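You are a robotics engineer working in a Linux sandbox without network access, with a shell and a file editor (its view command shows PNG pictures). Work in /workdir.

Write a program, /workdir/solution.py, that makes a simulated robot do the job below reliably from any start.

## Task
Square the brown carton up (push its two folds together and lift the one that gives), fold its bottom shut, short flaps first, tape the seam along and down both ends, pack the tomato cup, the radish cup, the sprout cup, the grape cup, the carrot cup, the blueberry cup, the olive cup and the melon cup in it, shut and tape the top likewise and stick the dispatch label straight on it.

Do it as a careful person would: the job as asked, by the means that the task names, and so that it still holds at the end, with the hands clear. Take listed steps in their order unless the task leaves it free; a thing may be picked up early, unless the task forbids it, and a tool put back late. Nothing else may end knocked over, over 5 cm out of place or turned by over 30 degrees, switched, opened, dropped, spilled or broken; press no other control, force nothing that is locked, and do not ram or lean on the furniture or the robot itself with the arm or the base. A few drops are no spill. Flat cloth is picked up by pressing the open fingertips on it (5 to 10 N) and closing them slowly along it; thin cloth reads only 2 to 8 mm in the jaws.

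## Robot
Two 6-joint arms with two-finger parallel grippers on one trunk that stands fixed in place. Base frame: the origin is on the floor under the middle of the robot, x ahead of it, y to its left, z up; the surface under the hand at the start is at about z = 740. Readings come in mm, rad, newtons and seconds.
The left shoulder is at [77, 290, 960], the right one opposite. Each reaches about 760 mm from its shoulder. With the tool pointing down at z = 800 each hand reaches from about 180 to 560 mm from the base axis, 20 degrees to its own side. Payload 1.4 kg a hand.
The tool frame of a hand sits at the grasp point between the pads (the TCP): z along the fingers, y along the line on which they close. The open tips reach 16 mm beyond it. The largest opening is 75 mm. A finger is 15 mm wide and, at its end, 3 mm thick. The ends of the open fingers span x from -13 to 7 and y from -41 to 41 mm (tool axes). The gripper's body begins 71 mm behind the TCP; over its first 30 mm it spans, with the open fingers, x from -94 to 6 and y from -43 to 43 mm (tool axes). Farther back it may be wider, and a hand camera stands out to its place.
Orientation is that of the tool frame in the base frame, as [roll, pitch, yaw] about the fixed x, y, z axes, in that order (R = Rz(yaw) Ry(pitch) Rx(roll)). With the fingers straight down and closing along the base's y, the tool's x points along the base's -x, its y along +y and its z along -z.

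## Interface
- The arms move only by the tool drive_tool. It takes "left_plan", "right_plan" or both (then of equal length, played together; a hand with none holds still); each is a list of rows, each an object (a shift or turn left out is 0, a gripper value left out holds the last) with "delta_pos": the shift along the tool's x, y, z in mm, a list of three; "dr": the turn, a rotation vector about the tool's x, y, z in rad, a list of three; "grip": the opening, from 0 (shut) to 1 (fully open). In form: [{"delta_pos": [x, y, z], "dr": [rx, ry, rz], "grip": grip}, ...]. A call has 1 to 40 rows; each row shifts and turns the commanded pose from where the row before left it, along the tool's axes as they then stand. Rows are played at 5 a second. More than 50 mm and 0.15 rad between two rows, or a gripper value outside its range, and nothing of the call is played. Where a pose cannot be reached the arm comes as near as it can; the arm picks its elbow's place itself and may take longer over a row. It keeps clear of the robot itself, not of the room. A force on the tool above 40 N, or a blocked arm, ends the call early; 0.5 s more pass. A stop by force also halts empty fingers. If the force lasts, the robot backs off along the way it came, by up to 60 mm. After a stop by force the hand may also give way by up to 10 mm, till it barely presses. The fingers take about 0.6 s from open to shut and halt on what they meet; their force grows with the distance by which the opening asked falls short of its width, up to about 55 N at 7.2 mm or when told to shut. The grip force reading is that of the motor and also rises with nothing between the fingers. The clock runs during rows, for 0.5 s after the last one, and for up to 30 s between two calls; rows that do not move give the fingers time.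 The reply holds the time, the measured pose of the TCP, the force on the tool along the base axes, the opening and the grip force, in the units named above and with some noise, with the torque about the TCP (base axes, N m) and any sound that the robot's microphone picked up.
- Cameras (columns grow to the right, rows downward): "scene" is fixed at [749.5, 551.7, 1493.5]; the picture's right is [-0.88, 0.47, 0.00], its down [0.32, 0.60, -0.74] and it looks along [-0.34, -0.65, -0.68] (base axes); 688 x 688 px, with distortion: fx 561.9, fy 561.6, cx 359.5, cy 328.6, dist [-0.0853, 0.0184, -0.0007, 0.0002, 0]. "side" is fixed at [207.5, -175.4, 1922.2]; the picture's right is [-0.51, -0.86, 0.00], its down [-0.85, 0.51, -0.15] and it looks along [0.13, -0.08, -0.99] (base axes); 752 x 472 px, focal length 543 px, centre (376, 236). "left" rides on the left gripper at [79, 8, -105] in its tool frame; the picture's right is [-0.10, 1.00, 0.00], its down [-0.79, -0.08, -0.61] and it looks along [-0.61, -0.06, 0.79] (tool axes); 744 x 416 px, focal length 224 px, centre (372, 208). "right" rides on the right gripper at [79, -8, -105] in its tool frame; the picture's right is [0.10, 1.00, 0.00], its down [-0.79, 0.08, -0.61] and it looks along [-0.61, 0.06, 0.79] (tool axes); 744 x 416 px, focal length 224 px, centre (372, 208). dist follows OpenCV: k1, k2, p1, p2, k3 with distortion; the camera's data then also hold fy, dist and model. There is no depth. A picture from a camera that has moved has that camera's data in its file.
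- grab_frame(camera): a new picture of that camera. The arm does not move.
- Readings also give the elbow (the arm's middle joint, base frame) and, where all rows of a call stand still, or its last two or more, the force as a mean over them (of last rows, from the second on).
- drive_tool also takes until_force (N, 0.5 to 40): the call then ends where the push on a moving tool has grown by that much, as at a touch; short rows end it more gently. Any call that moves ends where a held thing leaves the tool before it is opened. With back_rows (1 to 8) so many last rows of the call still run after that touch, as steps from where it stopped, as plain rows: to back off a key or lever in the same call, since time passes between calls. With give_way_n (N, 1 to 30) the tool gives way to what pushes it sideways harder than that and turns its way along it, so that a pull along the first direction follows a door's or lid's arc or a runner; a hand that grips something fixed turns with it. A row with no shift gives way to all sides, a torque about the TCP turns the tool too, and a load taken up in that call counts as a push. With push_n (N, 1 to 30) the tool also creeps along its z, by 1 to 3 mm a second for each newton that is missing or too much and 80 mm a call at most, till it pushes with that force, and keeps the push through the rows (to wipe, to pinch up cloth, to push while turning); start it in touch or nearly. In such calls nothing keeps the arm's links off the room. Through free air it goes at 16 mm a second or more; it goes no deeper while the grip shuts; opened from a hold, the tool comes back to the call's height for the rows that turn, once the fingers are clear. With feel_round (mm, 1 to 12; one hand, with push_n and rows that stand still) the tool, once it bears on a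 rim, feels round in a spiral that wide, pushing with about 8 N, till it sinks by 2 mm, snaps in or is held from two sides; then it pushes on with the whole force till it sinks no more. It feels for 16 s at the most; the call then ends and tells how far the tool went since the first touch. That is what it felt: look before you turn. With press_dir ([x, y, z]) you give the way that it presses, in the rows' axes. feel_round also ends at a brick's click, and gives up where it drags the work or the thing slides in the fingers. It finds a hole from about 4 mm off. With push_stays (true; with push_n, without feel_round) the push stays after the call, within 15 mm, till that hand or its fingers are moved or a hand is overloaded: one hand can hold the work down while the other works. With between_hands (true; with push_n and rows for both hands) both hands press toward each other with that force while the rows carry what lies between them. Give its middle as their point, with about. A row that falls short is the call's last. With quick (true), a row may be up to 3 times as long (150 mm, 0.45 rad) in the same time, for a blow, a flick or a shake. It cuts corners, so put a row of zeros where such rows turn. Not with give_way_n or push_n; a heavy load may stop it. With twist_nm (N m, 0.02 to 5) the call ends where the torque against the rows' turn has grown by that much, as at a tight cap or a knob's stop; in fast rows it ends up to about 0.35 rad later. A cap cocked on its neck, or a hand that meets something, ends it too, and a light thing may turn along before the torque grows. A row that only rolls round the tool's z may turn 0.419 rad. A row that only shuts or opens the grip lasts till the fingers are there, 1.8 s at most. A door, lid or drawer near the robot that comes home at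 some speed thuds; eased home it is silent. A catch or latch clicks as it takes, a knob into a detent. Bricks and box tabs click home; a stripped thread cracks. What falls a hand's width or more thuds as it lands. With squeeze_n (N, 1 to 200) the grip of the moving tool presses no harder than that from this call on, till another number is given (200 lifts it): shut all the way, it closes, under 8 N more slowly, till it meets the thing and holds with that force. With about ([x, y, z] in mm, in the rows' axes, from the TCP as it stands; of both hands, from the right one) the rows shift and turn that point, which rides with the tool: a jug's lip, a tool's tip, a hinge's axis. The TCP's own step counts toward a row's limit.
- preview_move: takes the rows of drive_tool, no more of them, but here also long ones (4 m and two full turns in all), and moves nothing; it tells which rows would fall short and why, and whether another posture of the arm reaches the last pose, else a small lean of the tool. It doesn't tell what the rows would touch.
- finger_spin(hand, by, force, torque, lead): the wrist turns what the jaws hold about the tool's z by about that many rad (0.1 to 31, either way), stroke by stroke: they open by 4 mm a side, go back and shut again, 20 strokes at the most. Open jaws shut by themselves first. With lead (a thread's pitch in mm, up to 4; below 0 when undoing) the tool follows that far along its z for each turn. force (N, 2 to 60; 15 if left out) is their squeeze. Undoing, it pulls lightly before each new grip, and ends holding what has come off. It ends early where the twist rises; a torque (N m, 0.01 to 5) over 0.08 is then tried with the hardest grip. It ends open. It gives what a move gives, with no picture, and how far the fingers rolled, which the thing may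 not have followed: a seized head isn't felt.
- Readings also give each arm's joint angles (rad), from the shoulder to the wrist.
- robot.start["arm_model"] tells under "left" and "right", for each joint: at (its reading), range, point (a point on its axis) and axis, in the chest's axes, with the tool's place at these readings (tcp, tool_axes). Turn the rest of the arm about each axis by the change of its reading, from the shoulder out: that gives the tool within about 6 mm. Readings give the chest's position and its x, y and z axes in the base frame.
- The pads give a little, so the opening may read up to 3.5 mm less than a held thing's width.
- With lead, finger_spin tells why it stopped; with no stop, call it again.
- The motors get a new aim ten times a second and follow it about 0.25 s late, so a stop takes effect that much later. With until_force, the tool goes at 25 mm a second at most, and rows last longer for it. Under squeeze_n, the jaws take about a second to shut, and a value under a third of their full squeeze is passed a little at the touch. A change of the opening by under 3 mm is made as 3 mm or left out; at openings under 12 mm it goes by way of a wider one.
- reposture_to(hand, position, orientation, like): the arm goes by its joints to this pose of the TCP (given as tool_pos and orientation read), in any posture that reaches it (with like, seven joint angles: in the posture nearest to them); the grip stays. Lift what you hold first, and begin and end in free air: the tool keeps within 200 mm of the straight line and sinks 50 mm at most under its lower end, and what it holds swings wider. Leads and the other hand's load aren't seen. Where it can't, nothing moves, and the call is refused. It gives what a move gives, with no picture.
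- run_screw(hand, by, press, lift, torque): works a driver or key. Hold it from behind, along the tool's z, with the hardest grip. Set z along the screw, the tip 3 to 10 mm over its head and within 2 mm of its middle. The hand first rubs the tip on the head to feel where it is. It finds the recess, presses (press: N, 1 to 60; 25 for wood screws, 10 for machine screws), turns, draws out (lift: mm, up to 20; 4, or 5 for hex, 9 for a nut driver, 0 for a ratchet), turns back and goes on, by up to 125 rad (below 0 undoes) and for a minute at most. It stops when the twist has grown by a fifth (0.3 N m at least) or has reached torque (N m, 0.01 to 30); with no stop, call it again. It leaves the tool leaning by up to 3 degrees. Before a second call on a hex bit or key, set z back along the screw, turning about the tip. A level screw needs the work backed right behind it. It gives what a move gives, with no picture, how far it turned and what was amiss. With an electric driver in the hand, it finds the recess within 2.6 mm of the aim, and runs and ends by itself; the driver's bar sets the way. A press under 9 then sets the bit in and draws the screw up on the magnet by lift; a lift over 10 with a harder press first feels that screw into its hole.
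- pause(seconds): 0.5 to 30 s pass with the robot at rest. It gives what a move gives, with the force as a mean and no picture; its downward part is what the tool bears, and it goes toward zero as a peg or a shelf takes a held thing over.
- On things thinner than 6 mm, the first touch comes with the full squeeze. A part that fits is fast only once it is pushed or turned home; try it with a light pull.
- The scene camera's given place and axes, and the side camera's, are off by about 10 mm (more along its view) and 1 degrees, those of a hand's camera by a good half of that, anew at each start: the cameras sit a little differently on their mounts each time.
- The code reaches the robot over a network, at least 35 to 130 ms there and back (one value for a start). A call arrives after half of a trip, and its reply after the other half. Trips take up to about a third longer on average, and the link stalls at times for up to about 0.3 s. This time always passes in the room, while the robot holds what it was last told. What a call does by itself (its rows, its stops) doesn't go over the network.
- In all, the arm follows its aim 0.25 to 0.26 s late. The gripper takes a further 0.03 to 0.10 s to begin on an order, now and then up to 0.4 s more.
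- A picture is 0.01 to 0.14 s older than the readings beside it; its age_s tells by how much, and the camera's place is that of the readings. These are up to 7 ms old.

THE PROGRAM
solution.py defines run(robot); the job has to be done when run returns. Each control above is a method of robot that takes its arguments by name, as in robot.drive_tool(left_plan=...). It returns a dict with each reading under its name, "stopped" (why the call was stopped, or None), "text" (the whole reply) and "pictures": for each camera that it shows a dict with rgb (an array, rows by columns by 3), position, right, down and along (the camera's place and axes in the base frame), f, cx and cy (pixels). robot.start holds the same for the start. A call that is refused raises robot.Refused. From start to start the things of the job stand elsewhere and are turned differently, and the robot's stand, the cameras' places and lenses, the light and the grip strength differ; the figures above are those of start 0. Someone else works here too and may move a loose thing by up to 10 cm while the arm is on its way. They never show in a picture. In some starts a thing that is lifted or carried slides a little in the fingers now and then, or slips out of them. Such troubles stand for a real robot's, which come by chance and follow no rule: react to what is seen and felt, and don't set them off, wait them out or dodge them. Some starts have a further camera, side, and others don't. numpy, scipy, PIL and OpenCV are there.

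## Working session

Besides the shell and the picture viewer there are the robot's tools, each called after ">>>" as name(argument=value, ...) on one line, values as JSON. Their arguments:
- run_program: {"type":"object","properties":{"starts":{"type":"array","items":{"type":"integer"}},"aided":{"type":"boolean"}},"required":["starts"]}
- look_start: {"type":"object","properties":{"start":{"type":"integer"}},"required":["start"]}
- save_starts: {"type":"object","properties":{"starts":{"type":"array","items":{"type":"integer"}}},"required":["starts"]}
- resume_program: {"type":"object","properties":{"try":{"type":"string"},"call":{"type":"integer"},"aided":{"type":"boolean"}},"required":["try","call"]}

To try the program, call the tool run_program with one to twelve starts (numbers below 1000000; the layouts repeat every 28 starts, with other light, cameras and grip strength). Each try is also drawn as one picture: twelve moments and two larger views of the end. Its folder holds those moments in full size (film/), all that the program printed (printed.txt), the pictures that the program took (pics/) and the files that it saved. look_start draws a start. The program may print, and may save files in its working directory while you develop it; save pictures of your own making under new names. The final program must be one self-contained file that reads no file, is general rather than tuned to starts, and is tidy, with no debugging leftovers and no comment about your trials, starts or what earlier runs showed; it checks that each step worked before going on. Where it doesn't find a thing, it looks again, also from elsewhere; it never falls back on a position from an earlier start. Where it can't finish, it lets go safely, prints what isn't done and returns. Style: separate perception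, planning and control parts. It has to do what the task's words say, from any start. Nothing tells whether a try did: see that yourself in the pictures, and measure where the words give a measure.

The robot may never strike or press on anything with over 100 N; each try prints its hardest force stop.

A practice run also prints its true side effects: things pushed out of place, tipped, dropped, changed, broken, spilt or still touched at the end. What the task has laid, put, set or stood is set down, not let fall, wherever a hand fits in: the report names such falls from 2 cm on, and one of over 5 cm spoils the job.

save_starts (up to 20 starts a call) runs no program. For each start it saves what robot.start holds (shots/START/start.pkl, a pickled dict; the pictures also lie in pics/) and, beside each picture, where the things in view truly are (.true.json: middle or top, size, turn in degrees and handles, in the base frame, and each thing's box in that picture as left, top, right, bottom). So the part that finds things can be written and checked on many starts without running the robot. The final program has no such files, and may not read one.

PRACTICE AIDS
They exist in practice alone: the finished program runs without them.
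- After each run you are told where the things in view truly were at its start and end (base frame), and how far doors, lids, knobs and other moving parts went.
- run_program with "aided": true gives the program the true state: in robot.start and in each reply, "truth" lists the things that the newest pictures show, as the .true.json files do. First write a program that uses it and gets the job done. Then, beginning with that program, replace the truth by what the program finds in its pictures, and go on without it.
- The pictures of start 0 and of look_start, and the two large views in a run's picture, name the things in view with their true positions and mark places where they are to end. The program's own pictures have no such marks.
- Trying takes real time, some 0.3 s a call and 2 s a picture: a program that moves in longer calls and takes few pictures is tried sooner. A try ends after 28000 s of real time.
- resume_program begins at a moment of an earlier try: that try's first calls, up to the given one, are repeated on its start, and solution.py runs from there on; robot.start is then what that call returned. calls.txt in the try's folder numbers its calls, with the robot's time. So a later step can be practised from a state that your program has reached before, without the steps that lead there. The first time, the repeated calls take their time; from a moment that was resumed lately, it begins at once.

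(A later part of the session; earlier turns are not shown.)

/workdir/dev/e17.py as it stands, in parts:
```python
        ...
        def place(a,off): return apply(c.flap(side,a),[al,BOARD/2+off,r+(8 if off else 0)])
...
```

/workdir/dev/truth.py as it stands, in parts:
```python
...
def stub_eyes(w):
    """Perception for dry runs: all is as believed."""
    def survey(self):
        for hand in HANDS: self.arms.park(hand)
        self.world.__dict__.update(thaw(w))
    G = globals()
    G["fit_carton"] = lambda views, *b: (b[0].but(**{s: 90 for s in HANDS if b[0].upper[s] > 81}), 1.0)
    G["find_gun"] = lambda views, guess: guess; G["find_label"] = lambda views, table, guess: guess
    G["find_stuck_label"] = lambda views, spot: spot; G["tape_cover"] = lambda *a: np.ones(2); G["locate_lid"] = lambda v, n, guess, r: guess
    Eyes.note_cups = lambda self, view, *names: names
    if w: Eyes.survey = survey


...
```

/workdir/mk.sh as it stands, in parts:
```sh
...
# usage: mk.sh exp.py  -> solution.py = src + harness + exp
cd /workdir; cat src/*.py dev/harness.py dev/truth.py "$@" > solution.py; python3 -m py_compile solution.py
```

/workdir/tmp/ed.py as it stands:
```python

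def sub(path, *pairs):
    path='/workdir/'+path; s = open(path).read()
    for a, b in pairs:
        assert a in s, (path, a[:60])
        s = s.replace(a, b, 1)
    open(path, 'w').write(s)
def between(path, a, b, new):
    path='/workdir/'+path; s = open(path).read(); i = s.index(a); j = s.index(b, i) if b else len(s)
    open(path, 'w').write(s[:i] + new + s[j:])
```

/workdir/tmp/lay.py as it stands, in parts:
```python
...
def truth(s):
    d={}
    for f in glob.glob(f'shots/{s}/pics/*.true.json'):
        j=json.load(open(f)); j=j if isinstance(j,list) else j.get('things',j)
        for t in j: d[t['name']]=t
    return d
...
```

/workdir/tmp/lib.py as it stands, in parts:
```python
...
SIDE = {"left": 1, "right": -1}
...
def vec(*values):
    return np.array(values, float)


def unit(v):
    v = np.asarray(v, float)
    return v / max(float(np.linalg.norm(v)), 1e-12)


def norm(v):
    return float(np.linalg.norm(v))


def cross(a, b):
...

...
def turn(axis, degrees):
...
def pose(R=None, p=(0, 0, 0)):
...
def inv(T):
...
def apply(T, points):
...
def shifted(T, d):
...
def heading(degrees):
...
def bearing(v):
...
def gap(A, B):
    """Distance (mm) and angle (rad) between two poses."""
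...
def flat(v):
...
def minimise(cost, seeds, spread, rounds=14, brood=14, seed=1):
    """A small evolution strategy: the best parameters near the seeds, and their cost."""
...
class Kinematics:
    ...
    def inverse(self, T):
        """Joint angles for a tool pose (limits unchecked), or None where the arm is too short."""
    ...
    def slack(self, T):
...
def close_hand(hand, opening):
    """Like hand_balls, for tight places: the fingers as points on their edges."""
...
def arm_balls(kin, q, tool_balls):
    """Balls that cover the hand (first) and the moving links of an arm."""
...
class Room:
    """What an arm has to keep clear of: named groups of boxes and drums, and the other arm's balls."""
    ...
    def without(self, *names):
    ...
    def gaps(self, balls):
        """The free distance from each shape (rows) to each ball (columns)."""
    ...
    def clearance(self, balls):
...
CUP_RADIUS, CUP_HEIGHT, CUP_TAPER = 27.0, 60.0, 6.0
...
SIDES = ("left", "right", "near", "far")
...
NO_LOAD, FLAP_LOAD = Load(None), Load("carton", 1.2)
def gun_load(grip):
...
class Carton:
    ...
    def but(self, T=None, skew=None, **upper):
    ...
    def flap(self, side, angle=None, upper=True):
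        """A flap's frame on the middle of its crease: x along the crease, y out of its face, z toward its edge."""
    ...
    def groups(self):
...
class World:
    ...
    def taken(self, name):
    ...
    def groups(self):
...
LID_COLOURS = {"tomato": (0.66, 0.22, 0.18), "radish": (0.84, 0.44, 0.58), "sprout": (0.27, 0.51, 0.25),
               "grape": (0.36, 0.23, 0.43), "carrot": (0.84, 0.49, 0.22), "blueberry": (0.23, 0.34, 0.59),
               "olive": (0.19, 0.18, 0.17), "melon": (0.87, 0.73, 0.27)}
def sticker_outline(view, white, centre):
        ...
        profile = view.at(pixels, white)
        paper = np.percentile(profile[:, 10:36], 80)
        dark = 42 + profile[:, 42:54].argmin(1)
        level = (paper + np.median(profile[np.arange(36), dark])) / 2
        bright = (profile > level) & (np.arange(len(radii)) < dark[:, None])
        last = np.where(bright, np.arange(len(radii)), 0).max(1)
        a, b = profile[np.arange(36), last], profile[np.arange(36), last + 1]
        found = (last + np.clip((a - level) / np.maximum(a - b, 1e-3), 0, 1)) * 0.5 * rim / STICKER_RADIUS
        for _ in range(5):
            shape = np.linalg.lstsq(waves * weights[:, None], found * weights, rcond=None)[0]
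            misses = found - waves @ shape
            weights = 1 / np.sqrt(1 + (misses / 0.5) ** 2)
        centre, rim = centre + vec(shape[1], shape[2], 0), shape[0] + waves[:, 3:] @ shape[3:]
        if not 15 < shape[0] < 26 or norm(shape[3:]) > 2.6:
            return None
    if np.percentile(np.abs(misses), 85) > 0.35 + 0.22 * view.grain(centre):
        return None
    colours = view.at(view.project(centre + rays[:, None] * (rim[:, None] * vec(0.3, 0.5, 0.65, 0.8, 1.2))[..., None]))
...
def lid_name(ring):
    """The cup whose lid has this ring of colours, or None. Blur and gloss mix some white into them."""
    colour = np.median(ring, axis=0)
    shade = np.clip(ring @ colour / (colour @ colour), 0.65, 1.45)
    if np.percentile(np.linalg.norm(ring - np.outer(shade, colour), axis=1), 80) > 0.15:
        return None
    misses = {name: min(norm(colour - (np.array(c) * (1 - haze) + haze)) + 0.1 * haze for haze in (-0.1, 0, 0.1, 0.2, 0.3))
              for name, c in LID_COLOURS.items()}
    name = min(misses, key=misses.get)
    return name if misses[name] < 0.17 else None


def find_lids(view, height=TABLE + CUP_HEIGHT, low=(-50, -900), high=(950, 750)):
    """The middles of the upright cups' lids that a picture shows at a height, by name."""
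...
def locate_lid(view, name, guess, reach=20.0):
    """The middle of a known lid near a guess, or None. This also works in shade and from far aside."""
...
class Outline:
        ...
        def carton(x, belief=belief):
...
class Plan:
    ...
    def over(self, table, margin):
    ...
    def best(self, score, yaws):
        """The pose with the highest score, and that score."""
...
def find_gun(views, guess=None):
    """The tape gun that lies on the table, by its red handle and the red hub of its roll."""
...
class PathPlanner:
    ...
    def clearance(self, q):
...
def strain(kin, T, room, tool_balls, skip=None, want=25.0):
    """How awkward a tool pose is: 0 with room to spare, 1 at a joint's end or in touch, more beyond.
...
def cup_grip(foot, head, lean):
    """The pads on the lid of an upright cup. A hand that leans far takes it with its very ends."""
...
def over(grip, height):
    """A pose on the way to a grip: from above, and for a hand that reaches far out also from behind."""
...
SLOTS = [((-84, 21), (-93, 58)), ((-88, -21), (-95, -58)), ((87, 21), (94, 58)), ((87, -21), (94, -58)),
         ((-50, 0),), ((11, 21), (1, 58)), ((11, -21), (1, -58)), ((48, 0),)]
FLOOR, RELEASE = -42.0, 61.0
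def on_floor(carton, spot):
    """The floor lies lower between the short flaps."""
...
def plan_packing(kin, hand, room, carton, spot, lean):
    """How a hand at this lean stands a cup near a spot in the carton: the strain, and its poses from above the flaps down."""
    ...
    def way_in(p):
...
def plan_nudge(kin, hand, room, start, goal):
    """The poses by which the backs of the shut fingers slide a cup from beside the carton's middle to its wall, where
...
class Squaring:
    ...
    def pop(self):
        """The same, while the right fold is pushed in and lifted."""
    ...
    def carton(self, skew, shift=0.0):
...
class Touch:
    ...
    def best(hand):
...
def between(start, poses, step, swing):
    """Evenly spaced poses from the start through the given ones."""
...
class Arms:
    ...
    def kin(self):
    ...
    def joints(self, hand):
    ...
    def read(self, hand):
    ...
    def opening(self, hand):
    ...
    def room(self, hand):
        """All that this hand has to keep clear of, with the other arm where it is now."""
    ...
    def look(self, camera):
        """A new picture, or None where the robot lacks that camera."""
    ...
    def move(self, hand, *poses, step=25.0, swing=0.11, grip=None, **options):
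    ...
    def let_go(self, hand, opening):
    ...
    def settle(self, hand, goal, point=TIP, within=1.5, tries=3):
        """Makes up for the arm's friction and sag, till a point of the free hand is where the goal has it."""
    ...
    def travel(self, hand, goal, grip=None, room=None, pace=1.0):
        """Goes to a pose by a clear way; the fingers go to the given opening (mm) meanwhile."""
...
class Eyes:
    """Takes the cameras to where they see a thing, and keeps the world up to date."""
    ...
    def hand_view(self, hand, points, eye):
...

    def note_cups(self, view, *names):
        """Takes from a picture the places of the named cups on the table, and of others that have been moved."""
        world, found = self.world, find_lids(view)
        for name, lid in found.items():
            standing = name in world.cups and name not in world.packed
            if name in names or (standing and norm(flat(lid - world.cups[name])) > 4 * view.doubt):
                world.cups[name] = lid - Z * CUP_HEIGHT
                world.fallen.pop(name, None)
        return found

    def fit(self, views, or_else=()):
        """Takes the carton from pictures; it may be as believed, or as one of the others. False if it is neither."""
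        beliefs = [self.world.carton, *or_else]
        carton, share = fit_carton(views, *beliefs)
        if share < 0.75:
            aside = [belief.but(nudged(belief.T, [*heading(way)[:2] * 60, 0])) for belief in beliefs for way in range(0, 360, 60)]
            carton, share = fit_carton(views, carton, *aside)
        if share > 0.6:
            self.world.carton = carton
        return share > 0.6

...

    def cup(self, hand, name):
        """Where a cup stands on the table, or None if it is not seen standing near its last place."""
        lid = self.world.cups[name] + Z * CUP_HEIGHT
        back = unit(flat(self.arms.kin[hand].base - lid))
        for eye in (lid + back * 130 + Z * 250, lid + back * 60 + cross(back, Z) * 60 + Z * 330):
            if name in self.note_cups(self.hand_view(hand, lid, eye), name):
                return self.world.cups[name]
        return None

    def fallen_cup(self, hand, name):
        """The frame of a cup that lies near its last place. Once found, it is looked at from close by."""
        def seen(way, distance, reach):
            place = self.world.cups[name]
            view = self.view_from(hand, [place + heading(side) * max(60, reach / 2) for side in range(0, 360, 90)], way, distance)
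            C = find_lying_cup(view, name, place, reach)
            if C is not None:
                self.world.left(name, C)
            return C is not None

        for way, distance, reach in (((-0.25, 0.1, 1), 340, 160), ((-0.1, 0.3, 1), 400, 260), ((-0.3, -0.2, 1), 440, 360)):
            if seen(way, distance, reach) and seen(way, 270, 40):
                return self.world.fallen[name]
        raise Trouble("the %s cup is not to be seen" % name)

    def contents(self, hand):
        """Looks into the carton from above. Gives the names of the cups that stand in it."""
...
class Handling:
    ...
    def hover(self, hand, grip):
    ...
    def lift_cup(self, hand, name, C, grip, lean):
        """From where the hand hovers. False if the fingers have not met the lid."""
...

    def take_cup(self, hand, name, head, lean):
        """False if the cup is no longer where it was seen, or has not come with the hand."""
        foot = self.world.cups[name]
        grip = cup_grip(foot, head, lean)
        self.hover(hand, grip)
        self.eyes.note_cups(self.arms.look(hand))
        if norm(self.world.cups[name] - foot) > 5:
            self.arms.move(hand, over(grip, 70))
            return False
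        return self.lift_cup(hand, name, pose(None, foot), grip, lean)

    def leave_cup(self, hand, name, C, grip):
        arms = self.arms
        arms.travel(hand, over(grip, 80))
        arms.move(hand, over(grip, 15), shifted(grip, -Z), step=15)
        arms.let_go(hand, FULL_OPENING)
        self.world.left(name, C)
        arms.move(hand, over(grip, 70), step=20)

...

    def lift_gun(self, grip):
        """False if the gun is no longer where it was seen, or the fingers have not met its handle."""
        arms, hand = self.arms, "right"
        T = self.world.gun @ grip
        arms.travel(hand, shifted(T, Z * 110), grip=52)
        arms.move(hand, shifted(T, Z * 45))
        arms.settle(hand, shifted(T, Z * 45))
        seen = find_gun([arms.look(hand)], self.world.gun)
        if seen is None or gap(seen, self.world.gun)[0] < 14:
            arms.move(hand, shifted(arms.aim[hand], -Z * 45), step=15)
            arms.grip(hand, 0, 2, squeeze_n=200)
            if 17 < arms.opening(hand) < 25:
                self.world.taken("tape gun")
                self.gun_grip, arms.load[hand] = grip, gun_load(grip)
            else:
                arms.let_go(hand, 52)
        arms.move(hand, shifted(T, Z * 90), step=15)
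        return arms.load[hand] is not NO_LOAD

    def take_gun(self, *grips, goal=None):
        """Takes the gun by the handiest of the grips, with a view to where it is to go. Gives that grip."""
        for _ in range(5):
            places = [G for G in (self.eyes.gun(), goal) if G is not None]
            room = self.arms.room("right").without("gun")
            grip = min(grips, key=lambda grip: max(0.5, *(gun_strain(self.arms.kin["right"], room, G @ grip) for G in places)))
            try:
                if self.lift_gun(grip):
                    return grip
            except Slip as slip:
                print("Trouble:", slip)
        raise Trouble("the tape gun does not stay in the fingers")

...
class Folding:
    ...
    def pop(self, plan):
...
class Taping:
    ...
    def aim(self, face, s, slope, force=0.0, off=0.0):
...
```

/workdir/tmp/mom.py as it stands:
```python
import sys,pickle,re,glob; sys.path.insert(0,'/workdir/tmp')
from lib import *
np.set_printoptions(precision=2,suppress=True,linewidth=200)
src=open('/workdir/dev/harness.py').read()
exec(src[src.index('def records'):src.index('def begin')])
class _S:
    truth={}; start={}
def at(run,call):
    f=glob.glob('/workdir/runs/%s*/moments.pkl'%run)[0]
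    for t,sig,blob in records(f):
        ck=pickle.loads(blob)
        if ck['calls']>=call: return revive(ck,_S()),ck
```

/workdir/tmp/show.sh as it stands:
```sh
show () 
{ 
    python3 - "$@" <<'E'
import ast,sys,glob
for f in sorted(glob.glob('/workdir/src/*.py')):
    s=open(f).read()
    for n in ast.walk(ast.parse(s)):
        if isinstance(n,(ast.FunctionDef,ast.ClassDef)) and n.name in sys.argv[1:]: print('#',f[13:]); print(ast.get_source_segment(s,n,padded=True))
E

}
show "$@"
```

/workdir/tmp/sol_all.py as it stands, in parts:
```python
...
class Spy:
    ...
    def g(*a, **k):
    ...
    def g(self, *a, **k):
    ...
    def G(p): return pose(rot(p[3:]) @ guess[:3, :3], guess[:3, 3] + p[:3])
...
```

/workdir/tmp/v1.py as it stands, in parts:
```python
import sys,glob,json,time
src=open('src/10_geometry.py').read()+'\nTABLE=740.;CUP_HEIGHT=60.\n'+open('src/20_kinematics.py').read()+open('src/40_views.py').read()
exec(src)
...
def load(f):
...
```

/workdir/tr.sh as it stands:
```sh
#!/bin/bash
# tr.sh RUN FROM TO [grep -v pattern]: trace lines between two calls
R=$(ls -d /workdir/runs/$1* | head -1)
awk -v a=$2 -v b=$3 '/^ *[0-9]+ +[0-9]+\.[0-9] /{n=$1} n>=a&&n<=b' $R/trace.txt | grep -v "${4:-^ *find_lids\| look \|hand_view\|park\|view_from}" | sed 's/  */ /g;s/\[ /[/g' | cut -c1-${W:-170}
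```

```bash
cd /workdir && cat > tmp/e.py <<'EOF'
exec(open('/workdir/tmp/ed.py').read())
sub('src/40_views.py', ('''    """The cup whose lid has this ring of colours, or None. Blur and gloss mix some white into them."""''',
 '''    """The cup whose lid has this ring of colours, or None. Blur and gloss mix some white into them, and they seem
    brighter where the white beside them is overexposed."""'''),
 ('''    misses = {name: min(norm(colour - (np.array(c) * (1 - haze) + haze)) + 0.1 * haze for haze in (-0.1, 0, 0.1, 0.2, 0.3))
              for name, c in LID_COLOURS.items()}''','''    misses = {name: min(norm(colour - np.minimum(gain * (vec(*c) * (1 - haze) + haze), 1)) + 0.1 * haze + 0.15 * (gain - 1)
                        for haze in (-0.1, 0, 0.1, 0.2, 0.3) for gain in (1, 1.12, 1.25)) for name, c in LID_COLOURS.items()}'''))
between('src/70_eyes.py', '    def note_cups(self', '    def fit(self', '''    def note_cups(self, view, *names):
        """Takes from a picture the places of the named cups on the table, and of others that have been moved."""
        world, found = self.world, find_lids(view)
        unseen = [foot for name, foot in world.cups.items() if name not in found and name not in world.fallen]
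        found = {name: lid for name, lid in found.items() if all(norm(flat(lid - foot)) > 20 for foot in unseen)}
        for name, lid in found.items():
            standing = name in world.cups and name not in world.packed and name not in world.fallen
            if name in names or (standing and norm(flat(lid - world.cups[name])) > 4 * view.doubt):
                world.cups[name] = lid - Z * CUP_HEIGHT
        return found

''')
between('src/70_eyes.py', '    def cup(self', '    def fallen_cup(self', '''    def cup(self, hand, name):
        """Where a cup stands on the table, or None if it is not seen standing near its last place. It is looked at
        steeply, as from aside the lid of a lying cup can pass for that of a standing one."""
        world, misses = self.world, 0
        for _ in range(4):
            lid = world.cups[name] + Z * CUP_HEIGHT
            back = unit(flat(self.arms.kin[hand].base - lid))
            eye = lid + (back * 60 + cross(back, Z) * 60 + Z * 330 if misses else back * 130 + Z * 250)
            if name not in self.note_cups(self.hand_view(hand, [lid + heading(way) * 40 for way in (0, 120, 240)], eye), name):
                misses += 1
            elif norm(flat(world.cups[name] - lid)) < 30:
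                world.fallen.pop(name, None)
                return world.cups[name]
            if misses == 2:
                break
        return None

    def still_there(self, hand, name):
        """Whether a hand that hovers over a cup sees it where it was."""
        foot, view = self.world.cups[name], self.arms.look(hand)
        self.note_cups(view)
        lid = locate_lid(view, name, foot + Z * CUP_HEIGHT, 12)
        return lid is not None and norm(flat(lid - foot)) < 8 and norm(self.world.cups[name] - foot) < 5

''')
between('src/72_handling.py', '    def take_cup(self', '    def leave_cup(self', '''    def take_cup(self, hand, name, head, lean):
        """False if the cup is no longer where it was seen, or has not come with the hand."""
        foot = self.world.cups[name]
        grip = cup_grip(foot, head, lean)
        self.hover(hand, grip)
        if not self.eyes.still_there(hand, name):
            self.arms.move(hand, over(grip, 70))
            if self.eyes.cup(hand, name) is None or norm(self.world.cups[name] - foot) > 5:
                return False
            self.hover(hand, grip)
        return self.lift_cup(hand, name, pose(None, foot), grip, lean)

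''')
between('src/72_handling.py', '    def lift_gun(self', '    def take_gun(self', '''    def lift_gun(self, grip, sure):
        """False if the gun is no longer seen where it was, or the fingers have not met its handle."""
        arms, hand = self.arms, "right"
        T = self.world.gun @ grip
        arms.travel(hand, shifted(T, Z * 110), grip=52)
        arms.move(hand, shifted(T, Z * 45))
        arms.settle(hand, shifted(T, Z * 45))
        seen = find_gun([arms.look(hand)], self.world.gun)
        if sure if seen is None else gap(seen, self.world.gun)[0] < 14:
            arms.move(hand, shifted(arms.aim[hand], -Z * 45), step=15)
            arms.grip(hand, 0, 2, squeeze_n=200)
            if 17 < arms.opening(hand) < 25:
                self.world.taken("tape gun")
                self.gun_grip, arms.load[hand] = grip, gun_load(grip)
            else:
                arms.let_go(hand, 52)
        arms.move(hand, shifted(T, Z * 90), step=15)
        return arms.load[hand] is not NO_LOAD

''')
sub('src/72_handling.py', ('''        for _ in range(5):
            places = [''','''        for attempt in range(6):
            before = self.world.gun
            places = ['''), ("if self.lift_gun(grip):", "if self.lift_gun(grip, attempt > 0 and gap(before, places[0])[0] < 8):"))
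sub('dev/truth.py', ("    Eyes.note_cups = lambda self, view, *names: names", "    Eyes.note_cups = lambda self, view, *names: names; Eyes.still_there = lambda self, hand, name: self.arms.look(hand) is not None"))
EOF
python3 tmp/e.py; cat src/*.py > tmp/lib.py; sed -n '/^def plan_view/,/^def /p' src/50_paths.py; sed -n '/^class PathPlanner/,/^def /p' src/50_paths.py | head -60; W=170 ./tr.sh 112_start197 538 546;  W=170 ./tr.sh 112_start200 576 582
```

```text
def plan_view(kin, hand, room, tool_balls, points, eye, near=None, seed=1):
    """A tool pose from which the hand's camera, about at `eye`, has the points in the free part of its picture."""
    points, mount = np.atleast_2d(points), camera_mount(hand)
    span = norm(eye - points.mean(0))

    def cost(q):
        balls = arm_balls(kin, q, tool_balls)
        camera = kin.forward(q) @ mount
        local = apply(inv(camera), points)
        u, v = (local[:, :2] / np.maximum(local[:, 2:], 20)).T
        outside = max(0, np.abs(u).max() - 1.3) + max(0, v.max() + 0.1) + max(0, -0.8 - v.min())
        tight = max(0, 1 - kin.margin(q) / 0.25) + 2 * max(0, 1 - room.clearance(balls) / 45)
        away = 0 if near is None else 0.04 * norm(q - near)
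        return 3 * outside + 2 * tight + norm(camera[:3, 3] - eye) / span + 0.1 * abs(u.mean()) + away

    seeds = [kin.q0] + ([] if near is None else [near])
    look = unit(points.mean(0) - eye)
    for roll in range(0, 360, 30):
        R = turn(look, roll) @ axes_zx(look, cross(look, vec(0.3, 0.5, 0.8))) @ turn(X, -25)
        q = kin.inverse(pose(R, eye) @ inv(mount))
        if q is not None:
            seeds.append(np.clip(q, kin.low + 0.2, kin.high - 0.2))
    q, _ = minimise(cost, seeds, [0.2] * 6, rounds=30, seed=seed)
    return kin.forward(q)
class PathPlanner:
    """Free moves of one arm in joint space: straight if that is clear, else by two random trees."""

    WEIGHTS = vec(1.0, 1.0, 0.8, 0.55, 0.5, 0.4)

    def __init__(self, kin, room, tool_balls, seed=0):
        self.kin, self.room, self.tool_balls = kin, room, tool_balls
        self.random = np.random.default_rng(seed)
        self.low, self.high = kin.low + 0.1, kin.high - 0.1
        self.low[4], self.high[4], self.high[2] = kin.low[4] + 0.2, kin.high[4] - 0.2, kin.high[2] - 0.35
        self.ends, self.margin = [], 0.0

    def clearance(self, q):
        return self.room.clearance(arm_balls(self.kin, q, self.tool_balls))

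    def distance(self, a, b):
        return np.sqrt((((a - b) * self.WEIGHTS) ** 2).sum(-1))

    def free(self, q):
        """Near the ends the path may be as tight as they are; elsewhere it keeps the margin."""
        need = min([self.margin] + [c - 1 + 60 * self.distance(q, end) for end, c in self.ends])
        return self.clearance(q) >= need

    def open_between(self, a, b):
        count = max(1, math.ceil(self.distance(a, b) / 0.035))
        order = sorted(range(1, count + 1), key=lambda k: -(k & -k))
        return all(self.free(a + (b - a) * k / count) for k in order)

    def plan(self, start, goal):
        self.ends = [(start, self.clearance(start)), (goal, self.clearance(goal))]
        for self.margin, rounds in ((35, 250), (20, 500), (8, 1500)):
            path = [start, goal] if self.open_between(start, goal) else self.grow(start, goal, rounds)
            if path:
                return self.shorten(path)
        return None

    def sample(self, start, goal, spread):
        middle = start + (goal - start) * self.random.random()
        return np.clip(middle + self.random.normal(0, spread, 6) / np.sqrt(self.WEIGHTS), self.low, self.high)

    def grow(self, start, goal, rounds):
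        trees = [([start], [-1]), ([goal], [-1])]
        for k in range(rounds):
            mine, other = trees[k % 2], trees[1 - k % 2]
            target = self.sample(start, goal, self.random.choice([0.15, 0.3, 0.6]))
            if self.extend(mine, target, 2) is not None and self.extend(other, mine[0][-1], 30):
                halves = []
                for nodes, parents in trees:
                    chain, at = [], len(nodes) - 1
                    while at >= 0:
                        chain.append(nodes[at])
                        at = parents[at]
                    halves.append(chain)
                return halves[0][::-1] + halves[1][1:]
        return None

    def extend(self, tree, target, steps):
        """True if the tree has reached the target, False if it came nearer, None if it is stuck."""
        nodes, parents = tree
        at, result = int(np.argmin(self.distance(np.array(nodes), target))), None
538 1161.8 take_cup:2249 L[399 218 874] e[-2 0 -5] a0 F[-4 0 -2] o53.0 
539 1168.6 lower_into_car:2284 L[377 30 993] e[-2 0 -2] a1 F[-3 5 -3] o53.0 
540 1170.9 reach_into_car:2277 L[389 25 890] e[-3 1 3] a1 F[-2 2 8] o53.0 
541 1171.7 reach_into_car:2278 L[389 25 889] e[-6 2 4] a1 F[-4 5 9] o53.0 
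542 1172.5 reach_into_car:2278 L[390 25 889] e[-7 3 4] a1 F[-4 3 10] o53.0 
543 1173.3 reach_into_car:2278 L[390 25 888] e[-9 4 5] a2 F[-5 3 10] o53.0 
544 1174.9 reach_into_car:2280 L[357 26 871] e[-42 1 69] a11 F[1 -1 7] o53.0 stopped in row 5 (left hand): the force on the tool passed its limit at 43 N (th
545 1175.8 let_go:1975 R[131 -560 985] e[1 0 0] a0 F[0 0 0] o0.0 
546 1177.0 let_go:1976 R[131 -560 985] e[1 0 0] a0 F[0 0 0] o15.0 
576 1165.3 reach_into_car:2277 L[398 20 892] e[-3 0 5] a0 F[-5 5 5] o53.0 
577 1166.1 reach_into_car:2278 L[398 20 890] e[-5 -1 8] a1 F[3 -3 14] o53.0 
578 1166.9 reach_into_car:2278 L[397 20 888] e[-9 -1 9] a2 F[-4 2 14] o53.0 
579 1167.7 reach_into_car:2278 L[399 20 887] e[-10 -1 10] a2 F[-4 1 14] o53.0 
580 1169.1 reach_into_car:2280 L[370 20 873] e[-39 -6 78] a11 F[2 -2 11] o53.0 stopped in row 5 (left hand): the force on the tool passed its limit at 46 N (th
581 1169.9 let_go:1975 R[134 -566 982] e[4 -5 -3] a1 F[-1 2 -2] o0.0 
582 1171.1 let_go:1976 R[134 -566 982] e[4 -5 -3] a1 F[0 0 0] o14.9 
```

```bash
cd /workdir && cat > tmp/t13.py <<'EOF'
exec(open('/workdir/tmp/mom.py').read())
for run,calls in (('112_start197',(539,540,543,544)),('112_start200',(575,576,579,580))):
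  for c in calls:
    job,ck=at(run,c); a=job.arms; w=job.world; T=a.read('left'); room=Room(w.groups()).without('table')
    b=np.vstack([close_hand('left',53),a.load['left'].balls]); B=arm_balls(a.kin['left'],a.joints('left'),b); g=room.gaps(B); o=np.argsort(g.min(0))[:3]
    print(c,w.packed,'tcp in carton',apply(inv(w.carton.T),T[:3,3]).round(),'z',(w.carton.T[:3,:3].T@T[:3,2]).round(2),[(room.names[g[:,k].argmin()],int(k),round(g[:,k].min())) for k in o],len(b),{k:round(v) for k,v in w.carton.upper.items()})
  print({n[13:]:(t['now'],t['centre']) for n,t in ck['truth'].items() if 'top flap' in n}, w.carton.T[:3,3].round(), bearing(w.carton.T[:3,0]),[apply(w.carton.flap(s),Z*43).round() for s in SIDES])
EOF
python3 tmp/t13.py
```

```text
539 ['tomato', 'radish', 'sprout', 'grape'] tcp in carton [-57. -13. 201.] z [ 0.03  0.33 -0.94] [('robot', 152, 54), ('near flap', 144, 56), ('near flap', 145, 59)] 146 {'left': 1, 'right': 0, 'near': 1, 'far': 2}
540 ['tomato', 'radish', 'sprout', 'grape'] tcp in carton [-52.  -1.  99.] z [-0.17  0.09 -0.98] [('near flap', 85, 0), ('near flap', 86, 3), ('near flap', 84, 6)] 146 {'left': 1, 'right': 0, 'near': 1, 'far': 2}
543 ['tomato', 'radish', 'sprout', 'grape'] tcp in carton [-52.   1.  97.] z [-0.19  0.07 -0.98] [('near flap', 86, 1), ('near flap', 85, 2), ('near flap', 87, 8)] 146 {'left': 1, 'right': 0, 'near': 1, 'far': 2}
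544 ['tomato', 'radish', 'sprout', 'grape'] tcp in carton [-53. -33.  79.] z [-0.14 -0.09 -0.99] [('near flap', 106, -2), ('near flap', 73, -1), ('near flap', 81, 0)] 146 {'left': 1, 'right': 0, 'near': 1, 'far': 2}
{'left top flap': (0.9, [391.0, -155.0, 877.0]), 'front top flap': (0.5, [304.0, -26.0, 881.0]), 'back top flap': (0.5, [476.0, -32.0, 881.0]), 'right top flap': (-0.7, [389.0, 98.0, 877.0])} [390. -27. 792.] -89.5688249783829 [array([389.,  99., 879.]), array([ 391., -154.,  879.]), array([304., -25., 883.]), array([475., -29., 883.])]
575 ['tomato', 'radish', 'sprout', 'grape'] tcp in carton [-54. -14. 203.] z [ 0.02  0.32 -0.95] [('robot', 152, 52), ('near flap', 144, 55), ('near flap', 145, 59)] 146 {'left': 1, 'right': 2, 'near': 2, 'far': 2}
576 ['tomato', 'radish', 'sprout', 'grape'] tcp in carton [-51.  -0. 102.] z [-0.18  0.09 -0.98] [('near flap', 85, 0), ('near flap', 86, 3), ('near flap', 84, 6)] 146 {'left': 1, 'right': 2, 'near': 2, 'far': 2}
579 ['tomato', 'radish', 'sprout', 'grape'] tcp in carton [-51.   0.  97.] z [-0.18  0.06 -0.98] [('near flap', 86, 1), ('near flap', 85, 2), ('near flap', 87, 8)] 146 {'left': 1, 'right': 2, 'near': 2, 'far': 2}
580 ['tomato', 'radish', 'sprout', 'grape'] tcp in carton [-51. -29.  83.] z [-0.13 -0.09 -0.99] [('near flap', 74, -2), ('near flap', 107, -2), ('near flap', 81, 0)] 146 {'left': 1, 'right': 2, 'near': 2, 'far': 2}
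{'left top flap': (0.9, [407.0, -157.0, 877.0]), 'front top flap': (1.2, [315.0, -31.0, 881.0]), 'back top flap': (1.0, [487.0, -30.0, 881.0]), 'right top flap': (-0.1, [395.0, 96.0, 877.0])} [400. -30. 790.] -87.66601188526528 [array([395.,  96., 877.]), array([ 406., -156.,  877.]), array([315., -31., 881.]), array([486., -30., 881.])]
```

```bash
cd /workdir && cat > tmp/t14.py <<'EOF'
exec(open('/workdir/tmp/mom.py').read())
job,ck=at('112_start197',538); a=job.arms; w=job.world; kin=a.kin['left']; room=a.room('left'); hand='left'
f=close_hand(hand,RELEASE); foot=on_floor(w.carton,(-50,0))
for lean in (-30,-24,-18,-12,-6,0,10):
    row=[]
    for aside in (-24,-16,-8,0,8,16):
        g=shifted(cup_grip(np.zeros(3),bearing(w.carton.T[:3,0])+aside,lean),foot); s=''
        for up in (0,80):
            q=kin.inverse(shifted(g,Z*up))
            if q is None: s+='   none     '; continue
            m=np.minimum(q-kin.low,kin.high-q); G=room.gaps(arm_balls(kin,q,f)); i,k=np.unravel_index(G.argmin(),G.shape)
            s+='j%d %.2f %s%3d '%(m.argmin(),m.min(),room.names[i][:2],G.min())
        row.append(s)
    print('%3d'%lean,'|'.join(row))
for lean in (-19,-16,-12): print(plan_packing(kin,hand,room,w.carton,vec(-50,0),lean)[0])
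EOF
python3 tmp/t14.py
```

```text
-30 j3 0.10 ri-11 j3 -0.17 ne -2 |j3 -0.11 ri-15    none     |   none        none     |   none        none     |   none        none     |   none        none     
-24 j3 0.20 ca  0 j3 -0.07 ne  0 |j3 0.06 ri  0 j3 -0.27 ne -1 |j3 -0.12 ri -2    none     |   none        none     |   none        none     |   none        none     
-18 j3 0.28 ca  0 j3 0.02 ne  1 |j3 0.18 ca  1 j3 -0.10 ne  0 |j3 0.07 le  8 j3 -0.29 ne 11 |j3 -0.05 le  7    none     |   none        none     |   none        none     
-12 j3 0.35 ca -1 j3 0.09 ne  0 |j3 0.28 le -3 j3 0.01 ne  0 |j3 0.21 le -5 j3 -0.08 ne 12 |j3 0.14 le -6 j3 -0.19 fa 24 |j3 0.07 le -7    none     |j3 -0.00 le -6    none     
 -6 j3 0.42 le-11 j3 0.15 ne  1 |j3 0.38 le-16 j3 0.11 ne  6 |j3 0.33 le-18 j3 0.06 ne 15 |j3 0.29 le-20 j3 0.01 fa 26 |j3 0.25 le-20 j3 -0.04 fa 14 |j3 0.22 le-19 j3 -0.09 fa  5 
  0 j3 0.47 le-21 j3 0.21 ne  5 |j3 0.46 le-16 j3 0.19 ne 12 |j3 0.44 le-13 j3 0.17 ne 20 |j3 0.42 le-12 j3 0.15 fa 29 |j3 0.41 le-12 j3 0.14 fa 19 |j3 0.40 le-14 j3 0.12 fa 11 
 10 j3 0.55 le -9 j3 0.29 ne 15 |j3 0.58 le -8 j3 0.31 ne 19 |j3 0.60 le -6 j3 0.34 ne 25 |j3 0.62 le -6 j3 0.36 fa 28 |j3 0.64 le -7 j3 0.38 fa 25 |j3 0.66 le-10 j3 0.39 fa 19 
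1.165370057377524
1.1094269836430741
1.0514769606110186
```

```bash
cd /workdir && cat > tmp/t15.py <<'EOF'
exec(open('/workdir/tmp/mom.py').read())
import lib
job,ck=at('112_start197',538); a=job.arms; w=job.world; c0=w.carton; w.cups={}
def value(hand,slot):
    kin=a.kin[hand]; room=Room(w.groups()); spot=vec(*slot[0]); mid=np.interp(spot[0]*SIDE[hand],[-85,-50,10,50,88],[-27,-16,6,31,45]); best=None
    for lean in mid+vec(-3,0,4):
        v,way=plan_packing(kin,hand,room,w.carton,spot,lean)
        if best is None or v<best[0]: best=v,way
    v,way=best; f=close_hand(hand,RELEASE)
    g=[room.without('table').clearance(arm_balls(kin,kin.inverse(T),f)) if kin.inverse(T) is not None else -99 for T in way[1:]]
    return '%.1f(%d,%d)'%(v,min(g[:2]),g[2])
for dx,dy,yaw in ((0,0,0),(0,40,0),(-25,40,0),(0,0,-10),(0,0,-20),(0,40,-10),(-15,30,-15),(0,80,0)):
    w.carton=c0.but(shifted(c0.T,vec(dx,dy,0))@pose(turn(Z,yaw))); w.cups={}; row=[]
    for k,slot in enumerate(SLOTS):
        row.append(value('right' if k==1 else 'left',slot)); w.cups[str(k)]=on_floor(w.carton,slot[-1])
    print(dx,dy,yaw,*row,flush=True)
EOF
python3 tmp/t15.py; bash tmp/show.sh plan_site; sed -n '/def stand_up/,/def crease_short/p' src/74_carton_work.py
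```

```text
0 0 0 0.9(0,3) 0.1(8,8) 0.1(8,9) 0.1(8,8) 1.1(0,1) 0.4(4,5) 0.2(6,7) 0.0(17,8)
0 40 0 0.5(3,6) 0.1(8,8) 0.1(8,9) 0.1(8,8) 0.8(1,2) 0.1(7,9) 0.2(7,8) 0.0(17,8)
-25 40 0 0.4(4,7) 0.2(8,8) 0.1(8,9) 0.1(8,8) 0.6(2,4) 0.1(7,9) 0.2(7,8) 0.0(17,8)
0 0 -10 0.5(3,6) 0.2(8,8) 0.1(8,9) 0.1(8,8) 1.0(0,0) 0.6(3,4) 0.2(6,7) 0.0(17,8)
0 0 -20 0.2(6,9) 0.2(8,8) 0.1(8,8) 0.1(8,8) 0.7(1,3) 0.7(2,4) 0.2(6,7) 0.0(17,8)
0 40 -10 0.2(7,8) 0.2(8,8) 0.1(8,9) 0.1(8,8) 0.5(3,5) 0.1(7,9) 0.2(7,8) 0.0(17,8)
-15 30 -15 0.2(7,9) 0.2(8,8) 0.1(8,9) 0.1(8,8) 0.5(4,6) 0.1(7,9) 0.2(7,8) 0.0(17,8)
0 80 0 0.2(6,9) 0.2(8,8) 0.1(8,9) 0.1(8,8) 0.4(4,6) 0.1(7,9) 0.2(7,8) 0.0(17,8)
# 54_carton_moves.py
def plan_site(world):
    """Where the carton stands to be folded and taped: on the table, as near as may be to where the arms work best."""
    def site(p):
        return pose(turn(Z, p[2]), [p[0], p[1], TABLE + HALF_HEIGHT + FLAP])

    def cost(p):
        feet = apply(site(p), [[x * HALF_LENGTH, y * HALF_WIDTH, 0] for x in (-1, 1) for y in (-1, 1)])
        return norm((p - best) * [1, 0.6, 3]) + 10 * max(0, world.overhang(feet) + 15)

    best = vec(410, -82, -88)
    own = vec(*world.carton.T[:2, 3], bearing(world.carton.T[:3, 0]))
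    return site(minimise(cost, [best, own], (25, 25, 6), rounds=30)[0])
    def stand_up(self, goal):
        """Takes the lying carton by its uppermost flap and stands it at the goal."""
        arms, carton = self.arms, self.world.carton
        room = Room(self.world.groups()).without(*carton.groups())
        plans = {hand: plan_stand_up(arms.kin[hand], hand, carton, room, goal) for hand in HANDS}
        hand = min(HANDS, key=lambda hand: plans[hand][0])
        poses = plans[hand][1]
        arms.park(OTHER[hand])
        arms.travel(hand, backed(poses[0], 60), grip=55)
        arms.move(hand, poses[0], step=12)
        arms.grip(hand, 0, 2, squeeze_n=200)
        if not 1.2 < arms.opening(hand) < 6:
            raise Trouble("the carton's flap is not in the fingers")
        arms.load[hand] = FLAP_LOAD
        arms.move(hand, *poses[1:], step=15, swing=0.08)
        arms.let_go(hand, 50)
        self.world.carton = carton.but(goal).set_down()
        arms.move(hand, backed(poses[-1], 55), step=15)

    def carry_by_tips(self, plan, goal, force):
        """Presses both hands' shut tips on the carton, and leads them through the planned touches."""
        arms, carton = self.arms, self.world.carton
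        stations = plan(arms.kin, carton, Room(self.world.groups()).without(*carton.groups()), goal)
        for hand, touch in zip(HANDS, stations[0]):
            arms.travel(hand, touch.off(30), grip=0)
        arms.both([[touch.off(8) for touch in stations[0]]], step=12)
        pressed = [[touch.pressing(arms.kin[hand], force) for hand, touch in zip(HANDS, touches)] for touches in stations]
        arms.both(pressed[:1], step=4)
        arms.both(pressed[1:], step=6)
        arms.both([[touch.off(distance) for touch in stations[-1]] for distance in (3, 30)], step=10)
        self.world.carton = carton.but(goal).set_down()

    def lay_down(self, goal):
        """Takes the standing carton between both hands and lays it on its far wall."""
        self.carry_by_tips(plan_lay_down, goal, 6)
        self.world.carton = self.world.carton.turned_over()

    def steer(self, goal):
        """Turns the standing carton on the table."""
        self.carry_by_tips(plan_steering, goal, 0.3 if abs(yaw_to(self.world.carton.T, goal)) > WIDE_TURN else 4)

    def slide(self, goal):
        """Draws the open carton over the table by its short flaps."""
        arms, carton = self.arms, self.world.carton
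        moved = carton.but(goal).set_down()
        first, last = ([short_flap_grip(c, hand) for hand in HANDS] for c in (carton, moved))
        for hand, T in zip(HANDS, first):
            arms.travel(hand, shifted(T, Z * 65), grip=45)
        arms.both([first], step=15)
        arms.both([first] * 2, grips=dict.fromkeys(HANDS, 0), squeeze_n=200)
        if not all(1.2 < arms.opening(hand) < 6 for hand in HANDS):
            raise Trouble("the carton's flaps are not in the fingers")
        arms.both([last], step=10)
        arms.both([last] * 2, grips=dict.fromkeys(HANDS, 40))
        self.world.carton = moved
        arms.both([[shifted(T, Z * 65) for T in last]])

    def press_through(self, stations, force):
        """Leads both hands through their touches, each pushing as hard as it takes to keep up."""
        arms, forces = self.arms, dict.fromkeys(HANDS, force)
        for k, touches in enumerate(stations):
            for _ in range(4):
                arms.both([[touch.pressing(arms.kin[hand], forces[hand] * (1 if k else 0.5)) for hand, touch in zip(HANDS, touches)]],
                          step=8, swing=0.08, grips={hand: touch.opening for hand, touch in zip(HANDS, touches)})
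                lags = [0.0]
                for hand, touch in zip(HANDS, touches if k else []):
                    point = apply(inv(touch.T), touch.place)
                    lags.append((touch.place - apply(arms.read(hand), point)) @ touch.push)
                    give = (apply(touch.pressing(arms.kin[hand], 1), point) - touch.place) @ touch.push
                    forces[hand] = float(np.clip(forces[hand] + 0.7 * lags[-1] / (give + 0.4), 2, 10))
                if max(lags) < 5:
                    break

    def hook_short_flaps(self, last):
        arms, carton = self.arms, self.world.carton
        for hand in HANDS:
            arms.travel(hand, hook(carton, hand, 0, 30, 70).T, grip=56)
        self.press_through([[hook(carton, hand, angle) for hand in HANDS] for angle in (*range(0, last, 15), last)], 5)

    def crease_short_flaps(self, angle):
```

```bash
cd /workdir && cat > tmp/e.py <<'EOF'
exec(open('/workdir/tmp/ed.py').read())
between('src/52_grips.py', '    def way_in(p):', '    p, value = minimise(trouble, [(aside', '''    def way_in(p):
        foot = on_floor(carton, spot + p[1:])
        inward, outward = flat(carton.T[:3, 3] - foot), cross(foot - kin.base, Z)
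        grip = cup_grip(np.zeros(3), bearing(carton.T[:3, 0] * SIDE[hand]) + p[0], lean)
        return [pose(turn(outward, tilt), foot + Z * up + inward * share) @ grip
                for up, tilt, share in ((190, 18, 0.2), (76, 4, 0.08), (36, 0, 0), (0, 0, 0))]

    def trouble(p):
        way, cup = way_in(p), np.append(on_floor(carton, spot + p[1:]) + Z * 50, CUP_RADIUS)
        value = max(*[strain(kin, T, room, fingers, want=9)[0] for T in way[1::2]], 1 - kin.slack(way[0]) / 0.25,
                    1 - things.gaps(cup[None]).min() / 9)
        return value + abs(p[0]) / 150 + norm(p[1:]) / 30

''')
EOF
python3 tmp/e.py; cat src/*.py > tmp/lib.py; cat > tmp/t15.py <<'EOF'
exec(open('/workdir/tmp/mom.py').read())
import lib
V=[];old=lib.minimise
def mm(*a,**k):
    r=old(*a,**k); V.append(r[1]); return r
lib.minimise=mm
job,ck=at('112_start197',538); a=job.arms; w=job.world; c0=w.carton; w.cups={}
def value(hand,slot):
    kin=a.kin[hand]; room=Room(w.groups()); spot=vec(*slot[0]); mid=np.interp(spot[0]*SIDE[hand],[-85,-50,10,50,88],[-27,-16,6,31,45]); best=None
    for lean in mid+vec(-3,0,4):
        v,way=plan_packing(kin,hand,room,w.carton,spot,lean)
        if best is None or v<best[0]: best=v,way
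    v,way=best; f=close_hand(hand,RELEASE)
    g=[room.without('table').clearance(arm_balls(kin,kin.inverse(T),f)) if kin.inverse(T) is not None else -99 for T in way[1:]]
    s=''
    if len(slot)>1:
        n="right" if slot[0][0] < -60 else "left"; plan_nudge(a.kin[n],n,room,on_floor(w.carton,slot[0]),on_floor(w.carton,slot[1])); s='n%.1f'%V[-1]
    return '%.1f(%d,%d)'%(v,min(g[:2]),g[2])+s
for dx,dy,yaw in ((0,0,0),(0,40,0),(0,40,-10),(-10,60,-8),(0,60,-8),(0,80,0),(0,80,-8)):
    w.carton=c0.but(shifted(c0.T,vec(dx,dy,0))@pose(turn(Z,yaw))); w.cups={}; row=[]
    for k,slot in enumerate(SLOTS):
        row.append(value('right' if k==1 else 'left',slot)); w.cups[str(k)]=on_floor(w.carton,slot[-1])
    print(dx,dy,yaw,*row,flush=True)
EOF
python3 tmp/t15.py; bash tmp/show.sh work_space plan_stand_up
```

```text
0 0 0 0.8(3,3)n0.5 0.2(8,8)n0.4 0.1(8,9)n0.7 0.2(8,8)n0.6 0.9(1,4) 0.1(7,9)n0.4 0.4(6,6)n1.0 0.0(12,8)
0 40 0 0.5(5,8)n0.5 0.2(8,8)n0.4 0.1(8,9)n0.7 0.2(8,8)n0.6 0.6(4,4) 0.1(7,9)n0.4 0.4(6,6)n0.7 0.0(12,8)
0 40 -10 0.2(8,8)n0.5 0.2(8,8)n0.4 0.1(8,9)n0.7 0.2(8,8)n0.7 0.5(5,9) 0.1(7,9)n0.4 0.5(6,6)n0.7 0.0(13,8)
-10 60 -8 0.2(9,9)n0.5 0.2(8,8)n0.4 0.1(8,9)n0.7 0.2(8,8)n0.7 0.3(6,9) 0.1(7,9)n0.4 0.4(6,6)n0.7 0.0(13,8)
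0 60 -8 0.2(9,8)n0.5 0.2(8,8)n0.4 0.1(8,9)n0.7 0.2(8,8)n0.7 0.4(6,9) 0.1(7,9)n0.4 0.5(6,6)n0.7 0.0(13,8)
0 80 0 0.2(8,8)n0.5 0.2(8,8)n0.4 0.1(8,9)n0.7 0.3(8,7)n0.6 0.4(6,9) 0.1(7,9)n0.4 0.4(6,6)n0.7 0.0(12,8)
0 80 -8 0.2(9,8)n0.5 0.2(8,8)n0.4 0.1(8,9)n0.6 0.2(8,8)n0.7 0.2(7,9) 0.1(7,9)n0.4 0.5(6,6)n0.7 0.0(13,8)
# 54_carton_moves.py
def plan_stand_up(kin, hand, carton, room, goal):
    """The tool poses by which one hand, holding the lying carton's uppermost flap, stands it up at the goal."""
    body, balls = Room(carton.but(np.eye(4)).groups()), hand_balls(hand, 30)

    def grips(p, flip, path):
        bends = np.interp(np.linspace(0, 1, len(path)), [0.35, 0.85], p[2:]) + carton.upper["far"]
        return [flap_grip(carton, p[0], p[1], bend, flip) for bend in bends]

    def trouble(p, flip, path=carry_path(carton, goal, 4)):
        local = grips(p, flip, path)
        values = [strain(kin, T @ grip, room, balls)[0] for T, grip in zip(path, local)]
        for T, grip in ((path[0], local[0]), (path[-1], local[-1])):
            gaps = body.gaps(placed(grip, balls))
            gaps[body.names.index("far flap"), FINGERS] = 99
            values += [1 - gaps.min() / 16, strain(kin, backed(T @ grip, 50), room, balls)[0]]
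        strained = max(0, abs(p[0]) - 75) / 10 + max(0, abs(p[1]) - 50) / 10 + max(0, np.abs(p[2:]).max() - 15) / 5
        return max(values) + 0.2 * np.mean(values) + abs(p[0]) / 300 + np.abs(p[2:]).sum() / 150 + strained

    seeds = [(along, slant, -10, 10) for along in (-60, 0, 60) for slant in (-45, -25, 0, 25, 45)]
    value, flip, p = min((value, flip, tuple(p)) for flip in (1, -1)
                         for p, value in [minimise(lambda p: trouble(p, flip), seeds, (15, 10, 8, 8), rounds=12)])
    path = carry_path(carton, goal, 6)
    return value, [T @ grip for T, grip in zip(path, grips(np.array(p), flip, path))]
# 54_carton_moves.py
def work_space(kins, carton, site):
    """The shapes that the carton passes through from lying flat to being packed, and balls for the hands that open it."""
    plan, stages = Squaring(handy_place(carton, site), site), plan_fetch(kins, carton, site)
    tubes = [stage.carton(2) for stage in stages] + [plan.carton(skew, plan.slide) for skew in (30, 90, 150)]
    tips = [stage.beside_folds(3) for stage in stages]
    tips += [plan.beside_folds(3), plan.rise(60, 9), plan.rise(105, 6), (plan.tip(plan.slide - 30, 20, 40), plan.beside_folds(3)[1])]
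    shapes = [box(site @ pose(None, [-20, 15, 0]), [HALF_LENGTH + 65, HALF_WIDTH + 85, 150]),
              drum(shifted(site, X * 8), 180, 150), box(shifted(plan.beside_folds(3)[1], Z * 15), [60, 22, 10])]
    return shapes + [shape for tube in tubes for shape in tube.shapes()], \
        np.vstack([placed(T, hand_balls(hand, 0)) for pair in tips for hand, T in zip(HANDS, pair)])
```

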